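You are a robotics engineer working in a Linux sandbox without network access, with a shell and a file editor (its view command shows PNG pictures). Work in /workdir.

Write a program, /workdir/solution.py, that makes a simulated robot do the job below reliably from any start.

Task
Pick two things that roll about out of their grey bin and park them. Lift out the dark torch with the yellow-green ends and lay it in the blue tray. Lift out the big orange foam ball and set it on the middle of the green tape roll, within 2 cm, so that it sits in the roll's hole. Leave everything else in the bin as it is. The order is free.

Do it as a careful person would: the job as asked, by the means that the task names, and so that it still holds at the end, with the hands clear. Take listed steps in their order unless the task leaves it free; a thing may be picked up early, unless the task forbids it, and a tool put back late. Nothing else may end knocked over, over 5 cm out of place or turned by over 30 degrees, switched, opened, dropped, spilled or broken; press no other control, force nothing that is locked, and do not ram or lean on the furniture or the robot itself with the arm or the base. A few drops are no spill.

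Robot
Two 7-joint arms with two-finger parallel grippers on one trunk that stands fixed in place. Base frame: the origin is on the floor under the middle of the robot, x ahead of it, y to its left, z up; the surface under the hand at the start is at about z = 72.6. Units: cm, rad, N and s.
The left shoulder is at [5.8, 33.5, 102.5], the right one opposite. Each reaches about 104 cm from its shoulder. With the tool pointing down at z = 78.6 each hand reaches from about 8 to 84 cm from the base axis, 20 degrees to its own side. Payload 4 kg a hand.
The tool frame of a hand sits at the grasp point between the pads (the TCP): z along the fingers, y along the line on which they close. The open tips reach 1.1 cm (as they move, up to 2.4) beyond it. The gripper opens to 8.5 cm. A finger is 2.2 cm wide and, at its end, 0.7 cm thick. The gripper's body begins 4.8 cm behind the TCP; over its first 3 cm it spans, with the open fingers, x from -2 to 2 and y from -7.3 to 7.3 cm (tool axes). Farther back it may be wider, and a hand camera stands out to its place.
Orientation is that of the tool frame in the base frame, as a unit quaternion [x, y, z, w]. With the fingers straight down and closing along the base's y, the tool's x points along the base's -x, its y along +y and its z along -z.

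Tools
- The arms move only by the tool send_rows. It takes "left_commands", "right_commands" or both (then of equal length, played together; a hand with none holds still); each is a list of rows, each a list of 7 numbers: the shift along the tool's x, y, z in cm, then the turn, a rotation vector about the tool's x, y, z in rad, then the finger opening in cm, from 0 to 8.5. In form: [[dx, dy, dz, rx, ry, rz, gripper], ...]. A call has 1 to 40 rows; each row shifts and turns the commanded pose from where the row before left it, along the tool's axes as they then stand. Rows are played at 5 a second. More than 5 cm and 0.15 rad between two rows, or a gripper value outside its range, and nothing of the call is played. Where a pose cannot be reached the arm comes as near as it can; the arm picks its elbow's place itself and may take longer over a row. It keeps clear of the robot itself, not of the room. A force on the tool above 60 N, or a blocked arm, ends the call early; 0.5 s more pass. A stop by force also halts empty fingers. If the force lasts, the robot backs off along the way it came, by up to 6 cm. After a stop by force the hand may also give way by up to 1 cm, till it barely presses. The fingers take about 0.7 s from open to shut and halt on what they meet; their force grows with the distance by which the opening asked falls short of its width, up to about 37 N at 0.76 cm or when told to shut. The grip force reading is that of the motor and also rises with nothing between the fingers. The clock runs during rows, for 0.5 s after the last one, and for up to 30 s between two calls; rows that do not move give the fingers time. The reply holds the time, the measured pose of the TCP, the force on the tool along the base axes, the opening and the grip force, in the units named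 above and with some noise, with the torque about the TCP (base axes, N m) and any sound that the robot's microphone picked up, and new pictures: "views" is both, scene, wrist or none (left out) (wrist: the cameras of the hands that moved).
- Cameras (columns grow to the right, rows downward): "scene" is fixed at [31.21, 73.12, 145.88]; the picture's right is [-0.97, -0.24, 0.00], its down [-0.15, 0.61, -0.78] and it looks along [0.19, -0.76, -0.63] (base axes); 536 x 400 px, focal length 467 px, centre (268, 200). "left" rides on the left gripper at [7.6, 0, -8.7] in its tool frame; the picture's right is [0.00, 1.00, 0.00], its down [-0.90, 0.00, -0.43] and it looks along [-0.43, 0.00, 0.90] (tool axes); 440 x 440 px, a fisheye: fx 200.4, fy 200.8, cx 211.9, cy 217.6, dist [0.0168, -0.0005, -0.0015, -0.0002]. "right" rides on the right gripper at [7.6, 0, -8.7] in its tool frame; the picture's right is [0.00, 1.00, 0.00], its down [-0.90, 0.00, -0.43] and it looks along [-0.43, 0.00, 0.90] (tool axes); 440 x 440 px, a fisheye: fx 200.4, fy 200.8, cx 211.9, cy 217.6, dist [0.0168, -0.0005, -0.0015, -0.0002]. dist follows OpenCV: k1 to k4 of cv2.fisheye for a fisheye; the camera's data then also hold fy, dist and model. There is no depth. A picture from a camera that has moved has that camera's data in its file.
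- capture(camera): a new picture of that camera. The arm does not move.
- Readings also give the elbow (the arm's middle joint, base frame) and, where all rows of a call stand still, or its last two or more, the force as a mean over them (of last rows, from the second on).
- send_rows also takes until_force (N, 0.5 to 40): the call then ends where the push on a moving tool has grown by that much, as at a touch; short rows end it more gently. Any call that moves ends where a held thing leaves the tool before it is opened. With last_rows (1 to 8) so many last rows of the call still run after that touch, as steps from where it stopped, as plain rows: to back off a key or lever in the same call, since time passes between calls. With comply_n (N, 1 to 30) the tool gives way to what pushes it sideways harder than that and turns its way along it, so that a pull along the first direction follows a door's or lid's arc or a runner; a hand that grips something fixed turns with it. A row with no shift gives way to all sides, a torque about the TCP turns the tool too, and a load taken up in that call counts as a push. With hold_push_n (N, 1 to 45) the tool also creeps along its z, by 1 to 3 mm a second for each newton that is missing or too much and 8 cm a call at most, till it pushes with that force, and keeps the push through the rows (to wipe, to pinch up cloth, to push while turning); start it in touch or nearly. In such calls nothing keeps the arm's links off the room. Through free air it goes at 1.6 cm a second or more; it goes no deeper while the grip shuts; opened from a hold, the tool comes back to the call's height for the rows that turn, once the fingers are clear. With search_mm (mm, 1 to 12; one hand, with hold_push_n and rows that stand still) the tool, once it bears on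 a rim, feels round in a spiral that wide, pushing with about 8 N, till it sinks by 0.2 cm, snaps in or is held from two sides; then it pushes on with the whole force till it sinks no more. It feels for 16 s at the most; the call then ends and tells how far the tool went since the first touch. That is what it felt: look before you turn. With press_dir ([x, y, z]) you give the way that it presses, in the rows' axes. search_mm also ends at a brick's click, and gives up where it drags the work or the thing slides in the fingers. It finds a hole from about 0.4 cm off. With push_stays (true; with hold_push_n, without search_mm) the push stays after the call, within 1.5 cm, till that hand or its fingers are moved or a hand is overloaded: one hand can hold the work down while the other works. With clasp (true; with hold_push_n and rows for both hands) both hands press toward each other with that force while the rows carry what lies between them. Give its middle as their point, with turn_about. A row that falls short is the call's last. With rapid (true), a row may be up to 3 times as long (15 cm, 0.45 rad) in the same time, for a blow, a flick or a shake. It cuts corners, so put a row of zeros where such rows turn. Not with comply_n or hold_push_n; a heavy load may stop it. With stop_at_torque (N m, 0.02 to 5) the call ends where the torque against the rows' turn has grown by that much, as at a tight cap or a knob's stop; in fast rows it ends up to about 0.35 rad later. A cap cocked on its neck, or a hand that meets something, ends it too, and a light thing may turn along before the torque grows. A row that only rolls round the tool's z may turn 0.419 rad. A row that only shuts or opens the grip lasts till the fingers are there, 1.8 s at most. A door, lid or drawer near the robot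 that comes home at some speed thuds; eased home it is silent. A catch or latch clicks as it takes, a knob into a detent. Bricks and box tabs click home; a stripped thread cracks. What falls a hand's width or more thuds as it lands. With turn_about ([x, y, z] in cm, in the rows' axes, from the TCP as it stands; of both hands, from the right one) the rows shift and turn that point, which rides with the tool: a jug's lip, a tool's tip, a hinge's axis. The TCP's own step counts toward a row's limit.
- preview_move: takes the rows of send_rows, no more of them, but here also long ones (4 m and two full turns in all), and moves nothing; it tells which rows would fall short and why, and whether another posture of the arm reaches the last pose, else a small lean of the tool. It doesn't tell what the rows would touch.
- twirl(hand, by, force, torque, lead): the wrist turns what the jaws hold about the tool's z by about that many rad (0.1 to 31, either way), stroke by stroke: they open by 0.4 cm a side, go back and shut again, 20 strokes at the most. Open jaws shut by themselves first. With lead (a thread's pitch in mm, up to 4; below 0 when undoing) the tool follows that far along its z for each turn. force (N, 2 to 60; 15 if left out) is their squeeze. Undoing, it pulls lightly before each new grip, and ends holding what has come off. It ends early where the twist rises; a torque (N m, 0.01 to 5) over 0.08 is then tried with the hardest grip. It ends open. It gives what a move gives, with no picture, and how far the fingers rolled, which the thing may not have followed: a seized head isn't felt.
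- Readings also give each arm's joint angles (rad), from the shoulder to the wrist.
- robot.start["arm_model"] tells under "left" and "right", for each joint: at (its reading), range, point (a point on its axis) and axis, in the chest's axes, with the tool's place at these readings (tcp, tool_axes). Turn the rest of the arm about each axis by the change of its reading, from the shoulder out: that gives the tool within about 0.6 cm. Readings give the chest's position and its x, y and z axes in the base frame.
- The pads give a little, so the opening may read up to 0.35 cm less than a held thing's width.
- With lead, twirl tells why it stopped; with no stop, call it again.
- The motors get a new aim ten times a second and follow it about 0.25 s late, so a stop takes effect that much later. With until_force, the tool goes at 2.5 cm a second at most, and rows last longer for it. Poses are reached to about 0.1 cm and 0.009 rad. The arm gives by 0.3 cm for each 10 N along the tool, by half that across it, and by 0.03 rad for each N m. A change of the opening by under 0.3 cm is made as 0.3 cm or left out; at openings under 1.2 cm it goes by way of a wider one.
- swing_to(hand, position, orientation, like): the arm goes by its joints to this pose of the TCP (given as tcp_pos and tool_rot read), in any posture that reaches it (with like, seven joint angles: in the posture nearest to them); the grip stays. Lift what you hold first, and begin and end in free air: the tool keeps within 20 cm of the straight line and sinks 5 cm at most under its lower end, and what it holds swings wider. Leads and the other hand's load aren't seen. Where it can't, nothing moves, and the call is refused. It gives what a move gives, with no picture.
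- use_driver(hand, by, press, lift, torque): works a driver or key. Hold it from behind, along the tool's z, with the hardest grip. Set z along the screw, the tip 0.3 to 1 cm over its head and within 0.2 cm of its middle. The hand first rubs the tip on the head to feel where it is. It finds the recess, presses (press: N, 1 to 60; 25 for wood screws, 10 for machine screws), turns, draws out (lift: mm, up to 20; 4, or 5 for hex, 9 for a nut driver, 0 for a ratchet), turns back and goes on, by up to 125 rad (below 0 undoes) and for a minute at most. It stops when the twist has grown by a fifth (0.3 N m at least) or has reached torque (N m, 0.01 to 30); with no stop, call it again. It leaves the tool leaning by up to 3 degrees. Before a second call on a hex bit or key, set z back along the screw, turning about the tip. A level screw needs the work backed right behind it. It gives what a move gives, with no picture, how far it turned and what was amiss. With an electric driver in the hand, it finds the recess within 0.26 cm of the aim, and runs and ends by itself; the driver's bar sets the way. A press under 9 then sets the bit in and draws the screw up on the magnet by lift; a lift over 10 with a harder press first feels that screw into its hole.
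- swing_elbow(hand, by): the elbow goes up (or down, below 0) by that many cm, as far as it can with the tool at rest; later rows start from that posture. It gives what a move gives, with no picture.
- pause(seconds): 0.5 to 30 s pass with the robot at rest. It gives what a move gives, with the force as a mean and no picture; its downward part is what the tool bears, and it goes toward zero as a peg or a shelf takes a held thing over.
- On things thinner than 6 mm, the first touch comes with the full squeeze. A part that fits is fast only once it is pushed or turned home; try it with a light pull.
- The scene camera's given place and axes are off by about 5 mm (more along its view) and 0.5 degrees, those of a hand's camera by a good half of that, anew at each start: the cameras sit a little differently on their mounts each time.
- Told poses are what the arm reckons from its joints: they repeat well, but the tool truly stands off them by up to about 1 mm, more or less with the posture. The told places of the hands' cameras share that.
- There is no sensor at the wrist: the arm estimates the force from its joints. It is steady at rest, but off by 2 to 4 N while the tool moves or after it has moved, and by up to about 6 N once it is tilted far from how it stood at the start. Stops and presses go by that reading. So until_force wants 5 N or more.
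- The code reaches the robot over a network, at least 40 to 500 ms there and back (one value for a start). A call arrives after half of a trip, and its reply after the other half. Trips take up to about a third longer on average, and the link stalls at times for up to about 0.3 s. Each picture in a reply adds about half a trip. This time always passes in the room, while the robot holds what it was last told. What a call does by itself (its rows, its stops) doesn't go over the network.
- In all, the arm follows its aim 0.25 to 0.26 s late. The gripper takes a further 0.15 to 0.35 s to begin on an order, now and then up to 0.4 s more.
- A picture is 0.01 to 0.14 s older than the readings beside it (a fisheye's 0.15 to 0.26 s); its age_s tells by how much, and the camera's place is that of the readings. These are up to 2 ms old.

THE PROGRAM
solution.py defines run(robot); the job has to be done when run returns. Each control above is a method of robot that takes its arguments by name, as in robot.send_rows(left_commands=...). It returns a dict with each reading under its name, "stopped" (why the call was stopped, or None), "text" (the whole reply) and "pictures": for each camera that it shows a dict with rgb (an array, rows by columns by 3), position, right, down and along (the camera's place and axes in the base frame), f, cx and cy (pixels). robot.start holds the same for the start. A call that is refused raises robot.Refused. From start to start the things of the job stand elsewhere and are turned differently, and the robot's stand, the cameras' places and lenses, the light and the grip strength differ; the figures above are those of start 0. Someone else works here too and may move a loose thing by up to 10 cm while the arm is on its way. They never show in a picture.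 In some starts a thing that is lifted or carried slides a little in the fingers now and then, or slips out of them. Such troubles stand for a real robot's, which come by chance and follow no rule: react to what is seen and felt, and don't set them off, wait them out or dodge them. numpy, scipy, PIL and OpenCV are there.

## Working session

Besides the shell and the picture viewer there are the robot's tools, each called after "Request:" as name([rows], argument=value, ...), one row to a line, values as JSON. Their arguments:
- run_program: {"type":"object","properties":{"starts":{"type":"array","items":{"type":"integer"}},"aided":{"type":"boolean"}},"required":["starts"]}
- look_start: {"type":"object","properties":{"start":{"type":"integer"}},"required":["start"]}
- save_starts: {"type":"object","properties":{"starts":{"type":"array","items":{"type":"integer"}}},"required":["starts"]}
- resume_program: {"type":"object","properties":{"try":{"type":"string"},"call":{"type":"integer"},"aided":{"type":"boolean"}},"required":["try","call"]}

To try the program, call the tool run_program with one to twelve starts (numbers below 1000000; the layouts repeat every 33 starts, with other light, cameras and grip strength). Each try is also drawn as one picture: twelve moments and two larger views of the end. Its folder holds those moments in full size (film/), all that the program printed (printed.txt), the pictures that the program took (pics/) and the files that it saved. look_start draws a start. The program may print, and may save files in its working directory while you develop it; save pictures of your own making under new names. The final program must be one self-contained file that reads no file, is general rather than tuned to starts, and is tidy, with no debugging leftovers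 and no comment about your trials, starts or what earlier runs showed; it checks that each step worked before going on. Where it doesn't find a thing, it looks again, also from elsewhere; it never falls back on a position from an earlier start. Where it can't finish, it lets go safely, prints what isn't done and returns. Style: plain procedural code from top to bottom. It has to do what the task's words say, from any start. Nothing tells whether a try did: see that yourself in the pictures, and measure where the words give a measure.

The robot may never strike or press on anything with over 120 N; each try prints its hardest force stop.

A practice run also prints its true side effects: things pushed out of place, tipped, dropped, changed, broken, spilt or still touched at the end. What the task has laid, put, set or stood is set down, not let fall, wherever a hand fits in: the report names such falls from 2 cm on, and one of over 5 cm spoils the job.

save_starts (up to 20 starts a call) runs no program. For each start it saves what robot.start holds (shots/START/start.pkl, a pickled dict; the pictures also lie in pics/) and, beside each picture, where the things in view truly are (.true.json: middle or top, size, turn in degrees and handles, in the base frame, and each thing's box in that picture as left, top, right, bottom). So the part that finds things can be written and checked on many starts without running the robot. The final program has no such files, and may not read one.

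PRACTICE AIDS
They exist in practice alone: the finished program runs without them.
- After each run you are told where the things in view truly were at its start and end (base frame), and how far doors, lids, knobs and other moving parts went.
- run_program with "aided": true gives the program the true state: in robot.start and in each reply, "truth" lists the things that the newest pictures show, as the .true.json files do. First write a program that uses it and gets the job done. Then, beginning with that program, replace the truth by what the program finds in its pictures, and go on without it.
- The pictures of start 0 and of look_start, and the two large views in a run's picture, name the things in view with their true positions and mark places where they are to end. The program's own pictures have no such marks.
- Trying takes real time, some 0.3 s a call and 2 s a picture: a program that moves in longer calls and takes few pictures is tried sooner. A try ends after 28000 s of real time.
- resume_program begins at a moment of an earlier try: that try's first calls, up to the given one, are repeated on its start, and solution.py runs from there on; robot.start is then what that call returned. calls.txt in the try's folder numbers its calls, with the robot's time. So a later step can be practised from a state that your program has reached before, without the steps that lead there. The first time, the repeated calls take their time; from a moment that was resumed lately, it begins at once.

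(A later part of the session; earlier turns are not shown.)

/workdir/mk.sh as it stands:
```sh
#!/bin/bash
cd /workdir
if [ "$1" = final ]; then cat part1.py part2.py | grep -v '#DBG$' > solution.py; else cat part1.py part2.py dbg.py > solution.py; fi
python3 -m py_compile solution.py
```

Request:
run_program(starts=[233,235,237,239,241,242,244,246,248,249,251,253], aided=true)

```text
start 233: the program ran to its end; ended at 146 s after 78 calls; force stops 0; side effects: none; picture: runs/018_start233/film.png
truly, at the start (base frame, cm): torch middle [70.7, 23.0, 75.3], turned -4.0 degrees; sorting tray middle [37.5, 15.7, 74.0], turned 11.0 degrees; big foam ball middle [89.2, -9.9, 76.3], turned 153.0 degrees; insulating tape middle [37.2, -19.4, 72.9], turned -43.0 degrees; pill bottle lid middle [58.3, 14.5, 77.7], turned 110.0 degrees; toy block middle [58.4, 23.2, 74.5], turned -62.0 degrees; stacking cup middle [62.0, -8.0, 75.1], turned -90.0 degrees; pill bottle middle [58.3, 14.5, 75.5], turned 110.0 degrees; long toy block middle [72.5, -9.5, 74.5], turned -75.0 degrees; long toy block middle [58.0, -44.0, 73.5], turned -65.0 degrees; sleeved eraser middle [66.5, 3.5, 73.6], turned -40.0 degrees; clip box middle [55.5, -52.2, 73.3], turned -10.0 degrees; marker cap middle [78.9, -2.2, 73.9], turned 158.0 degrees; checker board middle [72.5, -45.0, 72.5], turned -86.0 degrees
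truly, at the end (base frame, cm): torch middle [37.5, 15.7, 74.7], turned -69.0 degrees; sorting tray middle [37.5, 15.7, 74.0], turned 12.0 degrees; big foam ball middle [37.2, -19.4, 76.7], turned 171.0 degrees; insulating tape middle [37.2, -19.4, 72.9], turned -43.0 degrees; clip box middle [55.5, -52.2, 73.3], turned -10.0 degrees; long toy block middle [58.0, -44.0, 73.5], turned -65.0 degrees; kitchen scale tare button middle [56.4, -72.0, 73.9], slid to -0.0 (shut 0.0, open 0.2); kitchen scale middle [65.0, -66.5, 72.9], turned -90.0 degrees
truly, parts that move: kitchen scale tare button slides from 0 (shut) to 2 (open) mm: -0 at the start, -0 to -0 on the way, -0 at the end; torch button slides from 0 (shut) to 2 (open) mm: -0 at the start, -0 to -0 on the way, -0 at the end; tape measure tab slides from 0 (shut) to 110 (open) mm: -0 at the start, -0 to -0 on the way, -0 at the end; peg jaw turns from 0 (shut) to 22 (open) degrees: -0 at the start, -0 to -0 on the way, -0 at the end
Done: the torch is in the blue tray.
Done: the ball is in the hole of the green tape roll.

start 235: the program ran to its end; ended at 158 s after 78 calls; force stops 0; side effects: none; picture: runs/018_start235/film.png
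truly, at the start (base frame, cm): torch middle [65.7, 18.0, 75.3], turned -4.0 degrees; sorting tray middle [32.5, 29.0, 74.0], turned 90.0 degrees; big foam ball middle [82.8, -17.2, 76.3], turned 31.0 degrees; insulating tape middle [27.6, -34.5, 72.9], turned 180.0 degrees; stacking cup middle [57.0, -13.0, 75.1], turned -90.0 degrees; pill bottle lid middle [53.3, 9.5, 77.7], turned 110.0 degrees; toy block middle [53.4, 18.2, 74.5], turned -62.0 degrees; long toy block middle [67.5, -14.5, 74.5], turned -75.0 degrees; pill bottle middle [53.3, 9.5, 75.5], turned 110.0 degrees; torch button middle [67.8, 17.2, 77.3], slid to -0.0 (shut 0.0, open 0.2); sleeved eraser middle [61.5, -1.5, 73.6], turned -40.0 degrees; long toy block middle [53.0, -49.0, 73.5], turned -65.0 degrees; marker cap middle [73.9, -7.2, 73.9], turned 158.0 degrees; small eraser middle [78.4, 20.3, 73.7], turned -86.0 degrees; checker board middle [67.5, -50.0, 72.5], turned -86.0 degrees; marker middle [75.9, -2.5, 73.7], turned 158.0 degrees
truly, at the end (base frame, cm): torch middle [32.3, 29.2, 74.7], turned 40.0 degrees; sorting tray middle [32.5, 29.0, 74.0], turned 90.0 degrees; big foam ball middle [27.6, -34.4, 76.7], turned -61.0 degrees; insulating tape middle [27.6, -34.4, 72.9], turned 180.0 degrees; clip box middle [50.5, -57.2, 73.3], turned -10.0 degrees; long toy block middle [53.0, -49.0, 73.5], turned -65.0 degrees; torch button middle [34.4, 30.1, 76.7], slid to -0.0 (shut 0.0, open 0.2); kitchen scale tare button middle [51.4, -77.0, 73.9], slid to -0.0 (shut 0.0, open 0.2); kitchen scale middle [60.0, -71.5, 72.9], turned -90.0 degrees; checker board middle [67.5, -50.0, 72.5], turned -86.0 degrees
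truly, parts that move: torch button slides from 0 (shut) to 2 (open) mm: -0 at the start, -0 to -0 on the way, -0 at the end; kitchen scale tare button slides from 0 (shut) to 2 (open) mm: -0 at the start, -0 to -0 on the way, -0 at the end; tape measure tab slides from 0 (shut) to 110 (open) mm: -0 at the start, -0 to -0 on the way, -0 at the end; peg jaw turns from 0 (shut) to 22 (open) degrees: -0 at the start, -0 to -0 on the way, -0 at the end
Done: the torch is in the blue tray.
Done: the ball is in the hole of the green tape roll.

start 237: the program ran to its end; ended at 136 s after 78 calls; force stops 0; side effects: none; picture: runs/018_start237/film.png
truly, at the start (base frame, cm): torch middle [65.7, 23.0, 75.3], turned -4.0 degrees; sorting tray middle [32.7, 13.0, 74.0], turned 106.0 degrees; big foam ball middle [75.6, -12.3, 76.3], turned 29.0 degrees; insulating tape middle [28.8, -24.2, 72.9], turned 109.0 degrees; pill bottle lid middle [53.3, 14.5, 77.7], turned 110.0 degrees; toy block middle [53.4, 23.2, 74.5], turned -62.0 degrees; pill bottle middle [53.3, 14.5, 75.5], turned 110.0 degrees; torch button middle [67.8, 22.2, 77.3], slid to -0.0 (shut 0.0, open 0.2); sleeved eraser middle [61.5, 3.5, 73.6], turned -40.0 degrees; small eraser middle [78.4, 25.3, 73.7], turned -86.0 degrees; stacking cup middle [57.0, -8.0, 75.1], turned -90.0 degrees; long toy block middle [53.0, -44.0, 73.5], turned -65.0 degrees; tape measure middle [81.6, 16.9, 74.9], turned -10.0 degrees; small pale toy block middle [81.7, 25.1, 74.3], turned -82.0 degrees; marker middle [75.9, 2.5, 73.7], turned 158.0 degrees; long toy block middle [67.5, -9.5, 74.5], turned -75.0 degrees
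truly, at the end (base frame, cm): torch middle [32.5, 13.1, 74.7], turned -134.0 degrees; sorting tray middle [32.7, 13.0, 74.0], turned 106.0 degrees; big foam ball middle [28.8, -24.2, 76.7], turned 179.0 degrees; insulating tape middle [28.8, -24.2, 72.9], turned 109.0 degrees; clip box middle [50.5, -52.2, 73.3], turned -10.0 degrees; long toy block middle [53.0, -44.0, 73.5], turned -65.0 degrees; kitchen scale tare button middle [51.4, -72.0, 73.9], slid to -0.0 (shut 0.0, open 0.2); kitchen scale middle [60.0, -66.5, 72.9], turned -90.0 degrees; checker board middle [67.5, -45.0, 72.5], turned -86.0 degrees; toy block middle [53.4, 23.2, 74.5], turned -62.0 degrees
truly, parts that move: torch button slides from 0 (shut) to 2 (open) mm: -0 at the start, -0 to -0 on the way, -0 at the end; kitchen scale tare button slides from 0 (shut) to 2 (open) mm: -0 at the start, -0 to -0 on the way, -0 at the end; tape measure tab slides from 0 (shut) to 110 (open) mm: -0 at the start, -0 to -0 on the way, -0 at the end; peg jaw turns from 0 (shut) to 22 (open) degrees: -0 at the start, -0 to -0 on the way, -0 at the end
Done: the torch is in the blue tray.
Done: the ball is in the hole of the green tape roll.

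start 239: the program ran to its end; ended at 152 s after 78 calls; force stops 0; side effects: none; picture: runs/018_start239/film.png
truly, at the start (base frame, cm): torch middle [65.7, 18.0, 75.3], turned -4.0 degrees; sorting tray middle [30.6, 6.9, 74.0], turned -21.0 degrees; big foam ball middle [75.9, -16.4, 76.3], turned 108.0 degrees; insulating tape middle [37.4, -22.9, 72.9], turned -105.0 degrees; pill bottle lid middle [53.3, 9.5, 77.7], turned 110.0 degrees; toy block middle [53.4, 18.2, 74.5], turned -62.0 degrees; pill bottle middle [53.3, 9.5, 75.5], turned 110.0 degrees; torch button middle [67.8, 17.2, 77.3], slid to -0.0 (shut 0.0, open 0.2); stacking cup middle [57.0, -13.0, 75.1], turned -90.0 degrees; sleeved eraser middle [61.5, -1.5, 73.6], turned -40.0 degrees; long toy block middle [67.5, -14.5, 74.5], turned -75.0 degrees; long toy block middle [53.0, -49.0, 73.5], turned -65.0 degrees; small eraser middle [78.4, 20.3, 73.7], turned -86.0 degrees; tape measure middle [81.6, 11.9, 74.9], turned -10.0 degrees; small pale toy block middle [81.7, 20.1, 74.3], turned -82.0 degrees
truly, at the end (base frame, cm): torch middle [30.8, 6.9, 74.7], turned -91.0 degrees; sorting tray middle [30.6, 6.9, 74.0], turned -21.0 degrees; big foam ball middle [37.4, -22.9, 76.7], turned 69.0 degrees; insulating tape middle [37.4, -22.9, 72.9], turned -105.0 degrees; clip box middle [50.5, -57.2, 73.3], turned -10.0 degrees; long toy block middle [53.0, -49.0, 73.5], turned -65.0 degrees; kitchen scale tare button middle [51.4, -77.0, 73.9], slid to -0.0 (shut 0.0, open 0.2); kitchen scale middle [60.0, -71.5, 72.9], turned -90.0 degrees; checker board middle [67.5, -50.0, 72.5], turned -86.0 degrees
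truly, parts that move: torch button slides from 0 (shut) to 2 (open) mm: -0 at the start, -0 to -0 on the way, -0 at the end; kitchen scale tare button slides from 0 (shut) to 2 (open) mm: -0 at the start, -0 to -0 on the way, -0 at the end; tape measure tab slides from 0 (shut) to 110 (open) mm: -0 at the start, -0 to -0 on the way, -0 at the end; peg jaw turns from 0 (shut) to 22 (open) degrees: -0 at the start, -0 to -0 on the way, -0 at the end
Done: the torch is in the blue tray.
Done: the ball is in the hole of the green tape roll.

start 241: the program ran to its end; ended at 133 s after 78 calls; force stops 0; side effects: none; picture: runs/018_start241/film.png
truly, at the start (base frame, cm): torch middle [65.7, 18.0, 75.3], turned -4.0 degrees; sorting tray middle [31.1, 36.8, 74.0], turned -7.0 degrees; big foam ball middle [83.6, -15.1, 76.3], turned 132.0 degrees; insulating tape middle [34.4, 4.8, 72.9], turned 7.0 degrees; pill bottle lid middle [53.3, 9.5, 77.7], turned 110.0 degrees; stacking cup middle [57.0, -13.0, 75.1], turned -90.0 degrees; pill bottle middle [53.3, 9.5, 75.5], turned 110.0 degrees; sleeved eraser middle [61.5, -1.5, 73.6], turned -40.0 degrees; long toy block middle [67.5, -14.5, 74.5], turned -75.0 degrees; toy block middle [53.4, 18.2, 74.5], turned -62.0 degrees; marker cap middle [73.9, -7.2, 73.9], turned 158.0 degrees; marker middle [75.9, -2.5, 73.7], turned 158.0 degrees
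truly, at the end (base frame, cm): torch middle [31.1, 36.6, 74.7], turned 73.0 degrees; sorting tray middle [31.1, 36.8, 74.0], turned -7.0 degrees; big foam ball middle [34.4, 4.7, 76.7], turned 158.0 degrees; insulating tape middle [34.4, 4.7, 72.9], turned 7.0 degrees; torch button middle [32.4, 38.5, 76.7], slid to -0.0 (shut 0.0, open 0.2); clip box middle [50.5, -57.2, 73.3], turned -10.0 degrees; long toy block middle [53.0, -49.0, 73.5], turned -65.0 degrees; kitchen scale tare button middle [51.4, -77.0, 73.9], slid to -0.0 (shut 0.0, open 0.2); kitchen scale middle [60.0, -71.5, 72.9], turned -90.0 degrees; checker board middle [67.5, -50.0, 72.5], turned -86.0 degrees
truly, parts that move: kitchen scale tare button slides from 0 (shut) to 2 (open) mm: -0 at the start, -0 to -0 on the way, -0 at the end; torch button slides from 0 (shut) to 2 (open) mm: -0 at the start, -0 to -0 on the way, -0 at the end; tape measure tab slides from 0 (shut) to 110 (open) mm: -0 at the start, -0 to -0 on the way, -0 at the end; peg jaw turns from 0 (shut) to 22 (open) degrees: -0 at the start, -0 to -0 on the way, -0 at the end
Done: the torch is in the blue tray.
Done: the ball is in the hole of the green tape roll.

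start 242: the program ran to its end; ended at 156 s after 82 calls; force stops 0; side effects: none; picture: runs/018_start242/film.png
truly, at the start (base frame, cm): torch middle [65.7, 18.0, 75.3], turned -4.0 degrees; sorting tray middle [34.9, 8.5, 74.0], turned 173.0 degrees; big foam ball middle [75.9, -15.3, 76.3], turned 85.0 degrees; insulating tape middle [24.4, -19.2, 72.9], turned -124.0 degrees; pill bottle lid middle [53.3, 9.5, 77.7], turned 110.0 degrees; toy block middle [53.4, 18.2, 74.5], turned -62.0 degrees; pill bottle middle [53.3, 9.5, 75.5], turned 110.0 degrees; torch button middle [67.8, 17.2, 77.3], slid to -0.0 (shut 0.0, open 0.2); stacking cup middle [57.0, -13.0, 75.1], turned -90.0 degrees; long toy block middle [67.5, -14.5, 74.5], turned -75.0 degrees; sleeved eraser middle [61.5, -1.5, 73.6], turned -40.0 degrees; small eraser middle [78.4, 20.3, 73.7], turned -86.0 degrees; tape measure middle [81.6, 11.9, 74.9], turned -10.0 degrees; marker cap middle [73.9, -7.2, 73.9], turned 158.0 degrees; small pale toy block middle [81.7, 20.1, 74.3], turned -82.0 degrees; marker middle [75.9, -2.5, 73.7], turned 158.0 degrees
truly, at the end (base frame, cm): torch middle [35.1, 8.5, 74.7], turned -88.0 degrees; sorting tray middle [34.9, 8.5, 74.0], turned 173.0 degrees; big foam ball middle [24.4, -19.2, 76.7], turned 52.0 degrees; insulating tape middle [24.4, -19.2, 72.9], turned -124.0 degrees; clip box middle [50.5, -57.2, 73.3], turned -10.0 degrees; long toy block middle [53.0, -49.0, 73.5], turned -65.0 degrees; kitchen scale tare button middle [51.4, -77.0, 73.9], slid to -0.0 (shut 0.0, open 0.2); kitchen scale middle [60.0, -71.5, 72.9], turned -90.0 degrees; checker board middle [67.5, -50.0, 72.5], turned -86.0 degrees
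truly, parts that move: torch button slides from 0 (shut) to 2 (open) mm: -0 at the start, -0 to -0 on the way, -0 at the end; kitchen scale tare button slides from 0 (shut) to 2 (open) mm: -0 at the start, -0 to -0 on the way, -0 at the end; tape measure tab slides from 0 (shut) to 110 (open) mm: -0 at the start, -0 to -0 on the way, -0 at the end; peg jaw turns from 0 (shut) to 22 (open) degrees: -0 at the start, -0 to -0 on the way, -0 at the end
Done: the torch is in the blue tray.
Done: the ball is in the hole of the green tape roll.

start 244: the program ran to its end; ended at 150 s after 78 calls; force stops 0; side effects: none; picture: runs/018_start244/film.png
truly, at the start (base frame, cm): torch middle [65.7, 23.0, 75.3], turned -4.0 degrees; sorting tray middle [37.2, 23.7, 74.0], turned -1.0 degrees; big foam ball middle [83.4, -12.1, 76.3], turned 67.0 degrees; insulating tape middle [37.0, -7.8, 72.9], turned -27.0 degrees; pill bottle lid middle [53.3, 14.5, 77.7], turned 110.0 degrees; toy block middle [53.4, 23.2, 74.5], turned -62.0 degrees; stacking cup middle [57.0, -8.0, 75.1], turned -90.0 degrees; pill bottle middle [53.3, 14.5, 75.5], turned 110.0 degrees; long toy block middle [67.5, -9.5, 74.5], turned -75.0 degrees; sleeved eraser middle [61.5, 3.5, 73.6], turned -40.0 degrees; marker cap middle [73.9, -2.2, 73.9], turned 158.0 degrees; long toy block middle [53.0, -44.0, 73.5], turned -65.0 degrees; small eraser middle [78.4, 25.3, 73.7], turned -86.0 degrees; marker middle [75.9, 2.5, 73.7], turned 158.0 degrees; small pale toy block middle [81.7, 25.1, 74.3], turned -82.0 degrees; tape measure middle [81.6, 16.9, 74.9], turned -10.0 degrees
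truly, at the end (base frame, cm): torch middle [35.3, 23.5, 74.7], turned -72.0 degrees; sorting tray middle [37.2, 23.7, 74.0], turned -1.0 degrees; big foam ball middle [37.0, -7.8, 76.7], turned 8.0 degrees; insulating tape middle [37.0, -7.8, 72.9], turned -27.0 degrees; clip box middle [50.5, -52.2, 73.3], turned -10.0 degrees; long toy block middle [53.0, -44.0, 73.5], turned -65.0 degrees; kitchen scale tare button middle [51.4, -72.0, 73.9], slid to -0.0 (shut 0.0, open 0.2); kitchen scale middle [60.0, -66.5, 72.9], turned -90.0 degrees; torch button middle [35.5, 21.3, 76.7], slid to -0.0 (shut 0.0, open 0.2); checker board middle [67.5, -45.0, 72.5], turned -86.0 degrees; toy block middle [53.4, 23.2, 74.5], turned -62.0 degrees
truly, parts that move: kitchen scale tare button slides from 0 (shut) to 2 (open) mm: -0 at the start, -0 to -0 on the way, -0 at the end; torch button slides from 0 (shut) to 2 (open) mm: -0 at the start, -0 to -0 on the way, -0 at the end; tape measure tab slides from 0 (shut) to 110 (open) mm: -0 at the start, -0 to -0 on the way, -0 at the end; peg jaw turns from 0 (shut) to 22 (open) degrees: -0 at the start, -0 to -0 on the way, -0 at the end
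Done: the torch is in the blue tray.
Done: the ball is in the hole of the green tape roll.

start 246: the program ran to its end; ended at 132 s after 78 calls; force stops 0; side effects: none; picture: runs/018_start246/film.png
truly, at the start (base frame, cm): torch middle [65.7, 13.0, 75.3], turned -4.0 degrees; sorting tray middle [35.4, 24.5, 74.0], turned 83.0 degrees; big foam ball middle [77.0, -21.5, 76.3], turned -172.0 degrees; insulating tape middle [31.9, -13.7, 72.9], turned 51.0 degrees; toy block middle [53.4, 13.2, 74.5], turned -62.0 degrees; pill bottle lid middle [53.3, 4.5, 77.7], turned 110.0 degrees; pill bottle middle [53.3, 4.5, 75.5], turned 110.0 degrees; stacking cup middle [57.0, -18.0, 75.1], turned -90.0 degrees; sleeved eraser middle [61.5, -6.5, 73.6], turned -40.0 degrees; small eraser middle [78.4, 15.3, 73.7], turned -86.0 degrees; long toy block middle [67.5, -19.5, 74.5], turned -75.0 degrees; small pale toy block middle [81.7, 15.1, 74.3], turned -82.0 degrees; tape measure middle [81.6, 6.9, 74.9], turned -10.0 degrees; marker cap middle [73.9, -12.2, 73.9], turned 158.0 degrees
truly, at the end (base frame, cm): torch middle [33.5, 24.4, 74.7], turned -47.0 degrees; sorting tray middle [35.4, 24.5, 74.0], turned 83.0 degrees; big foam ball middle [31.8, -13.6, 76.7], turned 157.0 degrees; insulating tape middle [31.8, -13.6, 72.9], turned 51.0 degrees; clip box middle [50.5, -62.2, 73.3], turned -10.0 degrees; long toy block middle [53.0, -54.0, 73.5], turned -65.0 degrees; kitchen scale tare button middle [51.4, -82.0, 73.9], slid to -0.0 (shut 0.0, open 0.2); torch button middle [34.5, 22.4, 76.7], slid to -0.0 (shut 0.0, open 0.2); checker board middle [67.5, -55.0, 72.5], turned -86.0 degrees; kitchen scale middle [60.0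, -76.5, 72.9], turned -90.0 degrees; eraser middle [56.2, 82.4, 73.8], turned -10.0 degrees
truly, parts that move: kitchen scale tare button slides from 0 (shut) to 2 (open) mm: -0 at the start, -0 to -0 on the way, -0 at the end; torch button slides from 0 (shut) to 2 (open) mm: -0 at the start, -0 to -0 on the way, -0 at the end; tape measure tab slides from 0 (shut) to 110 (open) mm: -0 at the start, -0 to -0 on the way, -0 at the end; peg jaw turns from 0 (shut) to 22 (open) degrees: -0 at the start, -0 to -0 on the way, -0 at the end
Done: the torch is in the blue tray.
Done: the ball is in the hole of the green tape roll.

start 248: the program ran to its end; ended at 157 s after 82 calls; force stops 0; side effects: none; picture: runs/018_start248/film.png
truly, at the start (base frame, cm): torch middle [65.7, 18.0, 75.3], turned -4.0 degrees; sorting tray middle [35.3, 37.5, 74.0], turned -87.0 degrees; big foam ball middle [80.8, -15.7, 76.3], turned 155.0 degrees; insulating tape middle [38.6, -37.4, 72.9], turned 151.0 degrees; stacking cup middle [57.0, -13.0, 75.1], turned -90.0 degrees; long toy block middle [67.5, -14.5, 74.5], turned -75.0 degrees; pill bottle lid middle [53.3, 9.5, 77.7], turned 110.0 degrees; toy block middle [53.4, 18.2, 74.5], turned -62.0 degrees; sleeved eraser middle [61.5, -1.5, 73.6], turned -40.0 degrees; pill bottle middle [53.3, 9.5, 75.5], turned 110.0 degrees; marker cap middle [73.9, -7.2, 73.9], turned 158.0 degrees; long toy block middle [53.0, -49.0, 73.5], turned -65.0 degrees; marker middle [75.9, -2.5, 73.7], turned 158.0 degrees
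truly, at the end (base frame, cm): torch middle [35.3, 37.3, 74.7], turned -7.0 degrees; sorting tray middle [35.3, 37.8, 74.0], turned -86.0 degrees; big foam ball middle [38.6, -37.4, 76.7], turned 163.0 degrees; insulating tape middle [38.6, -37.4, 72.9], turned 151.0 degrees; torch button middle [37.4, 36.4, 76.7], slid to -0.0 (shut 0.0, open 0.2); clip box middle [50.5, -57.2, 73.3], turned -10.0 degrees; long toy block middle [53.0, -49.0, 73.5], turned -65.0 degrees; kitchen scale tare button middle [51.4, -77.0, 73.9], slid to -0.0 (shut 0.0, open 0.2); kitchen scale middle [60.0, -71.5, 72.9], turned -90.0 degrees; checker board middle [67.5, -50.0, 72.5], turned -86.0 degrees
truly, parts that move: kitchen scale tare button slides from 0 (shut) to 2 (open) mm: -0 at the start, -0 to -0 on the way, -0 at the end; tape measure tab slides from 0 (shut) to 110 (open) mm: -0 at the start, -0 to -0 on the way, -0 at the end; torch button slides from 0 (shut) to 2 (open) mm: -0 at the start, -0 to -0 on the way, -0 at the end; peg jaw turns from 0 (shut) to 22 (open) degrees: -0 at the start, -0 to -0 on the way, -0 at the end
Done: the torch is in the blue tray.
Done: the ball is in the hole of the green tape roll.

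start 249: the program ran to its end; ended at 124 s after 78 calls; force stops 0; side effects: none; picture: runs/018_start249/film.png
truly, at the start (base frame, cm): torch middle [70.7, 23.0, 75.3], turned -4.0 degrees; sorting tray middle [38.5, 36.0, 74.0], turned -157.0 degrees; big foam ball middle [87.8, -9.8, 76.3], turned -150.0 degrees; insulating tape middle [33.4, -27.1, 72.9], turned 94.0 degrees; pill bottle lid middle [58.3, 14.5, 77.7], turned 110.0 degrees; toy block middle [58.4, 23.2, 74.5], turned -62.0 degrees; stacking cup middle [62.0, -8.0, 75.1], turned -90.0 degrees; pill bottle middle [58.3, 14.5, 75.5], turned 110.0 degrees; long toy block middle [58.0, -44.0, 73.5], turned -65.0 degrees; long toy block middle [72.5, -9.5, 74.5], turned -75.0 degrees; sleeved eraser middle [66.5, 3.5, 73.6], turned -40.0 degrees; clip box middle [55.5, -52.2, 73.3], turned -10.0 degrees
truly, at the end (base frame, cm): torch middle [38.5, 35.8, 74.7], turned -57.0 degrees; sorting tray middle [38.5, 36.0, 74.0], turned -157.0 degrees; big foam ball middle [33.4, -27.1, 76.7], turned -133.0 degrees; insulating tape middle [33.4, -27.1, 72.9], turned 94.0 degrees; torch button middle [39.2, 33.6, 76.7], slid to -0.0 (shut 0.0, open 0.2); clip box middle [55.5, -52.2, 73.3], turned -10.0 degrees; long toy block middle [58.0, -44.0, 73.5], turned -65.0 degrees; kitchen scale tare button middle [56.4, -72.0, 73.9], slid to -0.0 (shut 0.0, open 0.2); kitchen scale middle [65.0, -66.5, 72.9], turned -90.0 degrees
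truly, parts that move: kitchen scale tare button slides from 0 (shut) to 2 (open) mm: -0 at the start, -0 to -0 on the way, -0 at the end; torch button slides from 0 (shut) to 2 (open) mm: -0 at the start, -0 to -0 on the way, -0 at the end; tape measure tab slides from 0 (shut) to 110 (open) mm: -0 at the start, -0 to -0 on the way, -0 at the end; peg jaw turns from 0 (shut) to 22 (open) degrees: -0 at the start, -0 to -0 on the way, -0 at the end
Done: the torch is in the blue tray.
Done: the ball is in the hole of the green tape roll.

start 251: the program ran to its end; ended at 164 s after 95 calls; force stops 0; side effects: none; picture: runs/018_start251/film.png
truly, at the start (base frame, cm): torch middle [65.7, 18.0, 75.3], turned -4.0 degrees; sorting tray middle [31.7, 2.4, 74.0], turned -21.0 degrees; big foam ball middle [85.1, -14.4, 76.3], turned 146.0 degrees; insulating tape middle [33.8, -31.0, 72.9], turned -157.0 degrees; pill bottle lid middle [53.3, 9.5, 77.7], turned 110.0 degrees; pill bottle middle [53.3, 9.5, 75.5], turned 110.0 degrees; toy block middle [53.4, 18.2, 74.5], turned -62.0 degrees; sleeved eraser middle [61.5, -1.5, 73.6], turned -40.0 degrees; long toy block middle [53.0, -49.0, 73.5], turned -65.0 degrees; stacking cup middle [57.0, -13.0, 75.1], turned -90.0 degrees; small eraser middle [78.4, 20.3, 73.7], turned -86.0 degrees; long toy block middle [67.5, -14.5, 74.5], turned -75.0 degrees; tape measure middle [81.5, 11.9, 74.9], turned -10.0 degrees; clip box middle [50.5, -57.2, 73.3], turned -10.0 degrees; marker middle [75.9, -2.5, 73.7], turned 158.0 degrees; small pale toy block middle [81.7, 20.1, 74.3], turned -82.0 degrees
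truly, at the end (base frame, cm): torch middle [31.7, 2.4, 74.7], turned -100.0 degrees; sorting tray middle [31.7, 2.4, 74.0], turned -21.0 degrees; big foam ball middle [33.8, -31.0, 76.7], turned 146.0 degrees; insulating tape middle [33.8, -31.0, 72.9], turned -157.0 degrees; clip box middle [50.5, -57.2, 73.3], turned -10.0 degrees; long toy block middle [53.0, -49.0, 73.5], turned -65.0 degrees; kitchen scale tare button middle [51.4, -77.0, 73.9], slid to -0.0 (shut 0.0, open 0.2); kitchen scale middle [60.0, -71.5, 72.9], turned -90.0 degrees; checker board middle [67.5, -50.0, 72.5], turned -86.0 degrees
truly, parts that move: kitchen scale tare button slides from 0 (shut) to 2 (open) mm: -0 at the start, -0 to -0 on the way, -0 at the end; torch button slides from 0 (shut) to 2 (open) mm: -0 at the start, -0 to -0 on the way, -0 at the end; tape measure tab slides from 0 (shut) to 110 (open) mm: -0 at the start, -0 to -0 on the way, -0 at the end; peg jaw turns from 0 (shut) to 22 (open) degrees: -0 at the start, -0 to -0 on the way, -0 at the end
The torch is not in the fingers.
Done: the torch is in the blue tray.
Done: the ball is in the hole of the green tape roll.

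start 253: the program ran to its end; ended at 130 s after 78 calls; force stops 0; side effects: none; picture: runs/018_start253/film.png
truly, at the start (base frame, cm): torch middle [70.7, 18.0, 75.3], turned -4.0 degrees; sorting tray middle [36.4, 26.8, 74.0], turned 135.0 degrees; big foam ball middle [89.0, -14.8, 76.3], turned -91.0 degrees; insulating tape middle [46.5, -32.3, 72.9], turned 106.0 degrees; stacking cup middle [62.0, -13.0, 75.1], turned -90.0 degrees; pill bottle lid middle [58.3, 9.5, 77.7], turned 110.0 degrees; toy block middle [58.4, 18.2, 74.5], turned -62.0 degrees; long toy block middle [72.5, -14.5, 74.5], turned -75.0 degrees; sleeved eraser middle [66.5, -1.5, 73.6], turned -40.0 degrees; pill bottle middle [58.3, 9.5, 75.5], turned 110.0 degrees; marker cap middle [78.9, -7.2, 73.9], turned 158.0 degrees; long toy block middle [58.0, -49.0, 73.5], turned -65.0 degrees; marker middle [80.9, -2.5, 73.7], turned 158.0 degrees
truly, at the end (base frame, cm): torch middle [36.4, 26.7, 74.7], turned 36.0 degrees; sorting tray middle [36.4, 26.8, 74.0], turned 135.0 degrees; big foam ball middle [46.5, -32.3, 76.7], turned -59.0 degrees; insulating tape middle [46.5, -32.3, 72.9], turned 106.0 degrees; clip box middle [55.5, -57.2, 73.3], turned -10.0 degrees; long toy block middle [58.0, -49.0, 73.5], turned -65.0 degrees; torch button middle [38.5, 27.5, 76.7], slid to -0.0 (shut 0.0, open 0.2); kitchen scale tare button middle [56.4, -77.0, 73.9], slid to -0.0 (shut 0.0, open 0.2); kitchen scale middle [65.0, -71.5, 72.9], turned -90.0 degrees
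truly, parts that move: kitchen scale tare button slides from 0 (shut) to 2 (open) mm: -0 at the start, -0 to -0 on the way, -0 at the end; torch button slides from 0 (shut) to 2 (open) mm: -0 at the start, -0 to -0 on the way, -0 at the end; tape measure tab slides from 0 (shut) to 110 (open) mm: -0 at the start, -0 to -0 on the way, -0 at the end; peg jaw turns from 0 (shut) to 22 (open) degrees: -0 at the start, -0 to -0 on the way, -0 at the end
Done: the torch is in the blue tray.
Done: the ball is in the hole of the green tape roll.
```

```bash
cd /workdir; grep -vE "mount|button|bin \[" runs/018_start248/log.txt | cut -c1-190 | sed -n 22,48p; echo; grep -H "touch at" runs/01[68]*/log.txt | awk '{printf "%s %.2f; ", substr($1,6,12), $4}'; echo; grep -hE "swung|preview|None" runs/018*/log.txt | grep -v "#0" | cut -c1-120 | sort | uniq -c | head -30
```

```text
   in hand [-0.03 -0.02 -0.07  0.   -0.01] 0.78 0.83 pose [65.16 18.02 91.82 -0.06  0.05] truth [64.8, 18.0, 92.1] -4.0
   plan tray [36.45 37.31 75.84  0.   -0.04  0.06] cost 0.08 opening 6.0 reach 29.8
t49 l [35.76 37.36 92.98  0.01 -0.04  0.06] F [-0.1, -0.8, -1.9] w 3.61 21.5
   in hand [-0.19 -0.12 -0.47  0.02 -0.07] 0.86 0.94 pose [34.42 37.17 91.27  0.08 -0.04] truth [34.4, 37.2, 91.4] 3.0
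   #8 left tray [35.49 37.53 76.    0.06  0.  ] (0.75, 1.0, 1.0) truth [35.3, 37.5, 74.0] -87.0
   plan tray [36.73 37.65 76.39 -0.16 -0.1  -0.11] cost 0.46 opening 6.0 reach 29.7
t53 l [35.2  40.34 93.03 -0.16 -0.1  -0.11] F [-1.0, -0.6, -1.3] w 3.61 21.1
   in hand [ 0.1  -0.06 -0.24  0.01  0.05] 0.97 0.97 pose [34.06 40.16 91.01 -0.11  0.09] truth [33.8, 40.2, 91.4] -6.0
   #9 left tray [35.52 37.51 76.    0.06  0.  ] (0.71, 1.0, 1.0) truth [35.3, 37.5, 74.0] -87.0
   plan tray [36.75 37.66 76.57 -0.16 -0.05 -0.11] cost 0.16 opening 6.0 reach 31.1
t60 l [36.4  38.75 82.98 -0.16 -0.05 -0.11] F [0.9, -1.5, -1.6] w 3.61 20.5
   in hand [ 0.   -0.04 -0.    0.01 -0.  ] 0.95 0.97 pose [35.18 38.55 81.   -0.11  0.04] truth [35.0, 38.7, 81.4] -6.0
   #10 left tray [35.48 37.49 76.    0.06  0.  ] (0.66, 1.0, 1.0) truth [35.3, 37.5, 74.0] -87.0
t67 l [36.75 37.67 76.43 -0.15 -0.05 -0.11] F [0.2, 0.8, -0.4] w 3.61 21.7 stopped in row 25 (left hand): the force on the tool changed by as much as was asked; the commanded pose now lies o
   move left to [36.71 37.64 75.78 -0.16 -0.05 -0.11] miss [ 0.04  0.03  0.65  0.    0.   -0.  ]
   touch at -0.14596040389024267
   in hand [-0.02 -0.05  0.05  0.01 -0.01] 0.92 0.91 pose [35.5  37.47 74.51 -0.1   0.02] truth [35.3, 37.6, 74.9] -6.0
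   #11 left tray [35.51 37.53 76.    0.06  0.  ] (0.57, 1.0, 1.0) truth [35.3, 37.5, 74.0] -87.0
t70 l [36.71 37.63 76.44 -0.15 -0.05 -0.11] F [-0.8, 0.9, 0.9] w 6.01 0.0
t72 l [36.44 38.47 81.36 -0.15 -0.05 -0.11] F [-0.5, -0.2, -0.8] w 6.01 0.0
t75 l [35.93 40.13 93.01 -0.15 -0.05 -0.11] F [0.2, 1.1, 1.6] w 6.01 0.0
t77 l [30.04 37.57 93.98 -0.    0.    0.09] F [-0.8, -0.3, 0.7] w 6.01 0.1
   #12 left torch [35.66 37.33 74.6  -0.12  0.04] (1.0, 1.0, 1.0) truth [35.3, 37.3, 74.7] -7.0
   #12 left tray [35.5  37.89 76.    0.07  0.  ] (1.0, 1.0, 1.0) truth [35.3, 37.8, 74.0] -86.0
t82 l [ 37.87  54.97 102.02  -0.01  -0.     0.3 ] F [0.3, -0.9, -1.7] w 6.01 0.0
t86 r [ 72.56 -16.06 102.92   0.07  -0.29   0.12] F [-0.6, -0.2, -1.4] w 8.51 0.1
   #13 right ball [ 80.92 -15.53  76.3    0.     0.  ] (1.0, 1.0, 1.0) truth [80.8, -15.7, 76.3] 155.0

016_start142 -0.01; 016_start142 -0.22; 016_start165 0.76; 016_start165 -0.14; 016_start165 -0.18; 016_start166 -0.03; 016_start166 -0.16; 016_start168 0.25; 016_start168 -0.22; 016_start170 0.11; 016_start170 -0.21; 016_start172 0.16; 016_start172 -0.06; 016_start174 -0.03; 016_start174 -0.15; 016_start177 0.03; 016_start177 -0.14; 016_start179 -0.03; 016_start179 -0.09; 016_start181 -0.05; 016_start181 -0.11; 016_start184 0.36; 016_start184 -0.17; 016_start186 0.18; 016_start186 -0.25; 018_start233 -0.03; 018_start233 -0.26; 018_start235 -0.01; 018_start235 -0.14; 018_start237 -0.07; 018_start237 -0.16; 018_start239 -0.05; 018_start239 -0.21; 018_start241 0.47; 018_start241 -0.22; 018_start242 0.20; 018_start242 -0.11; 018_start244 -0.10; 018_start244 -0.16; 018_start246 -0.06; 018_start246 -0.16; 018_start248 -0.15; 018_start248 -0.17; 018_start249 -0.03; 018_start249 -0.23; 018_start251 -0.01; 018_start251 -0.17; 018_start253 -0.06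; 018_start253 -0.11; 
      1    #21 right roll None  truth [37.4, -22.9, 72.9] -105.0
      1    #21 right roll None  truth [46.5, -32.3, 72.9] 106.0
      1    #4 left torch None  truth [70.7, 23.0, 75.3] -4.0
```

```bash
cd /workdir; ./mk.sh final; grep -nE "dbg|DBG|truth|FAULT|open\(|pickle" solution.py; wc -l solution.py; cp solution.py final_v1.py; md5sum solution.py
```

```text
1139 solution.py
5bbde7e6ead1337db49feb7a052e6cb8  solution.py
```

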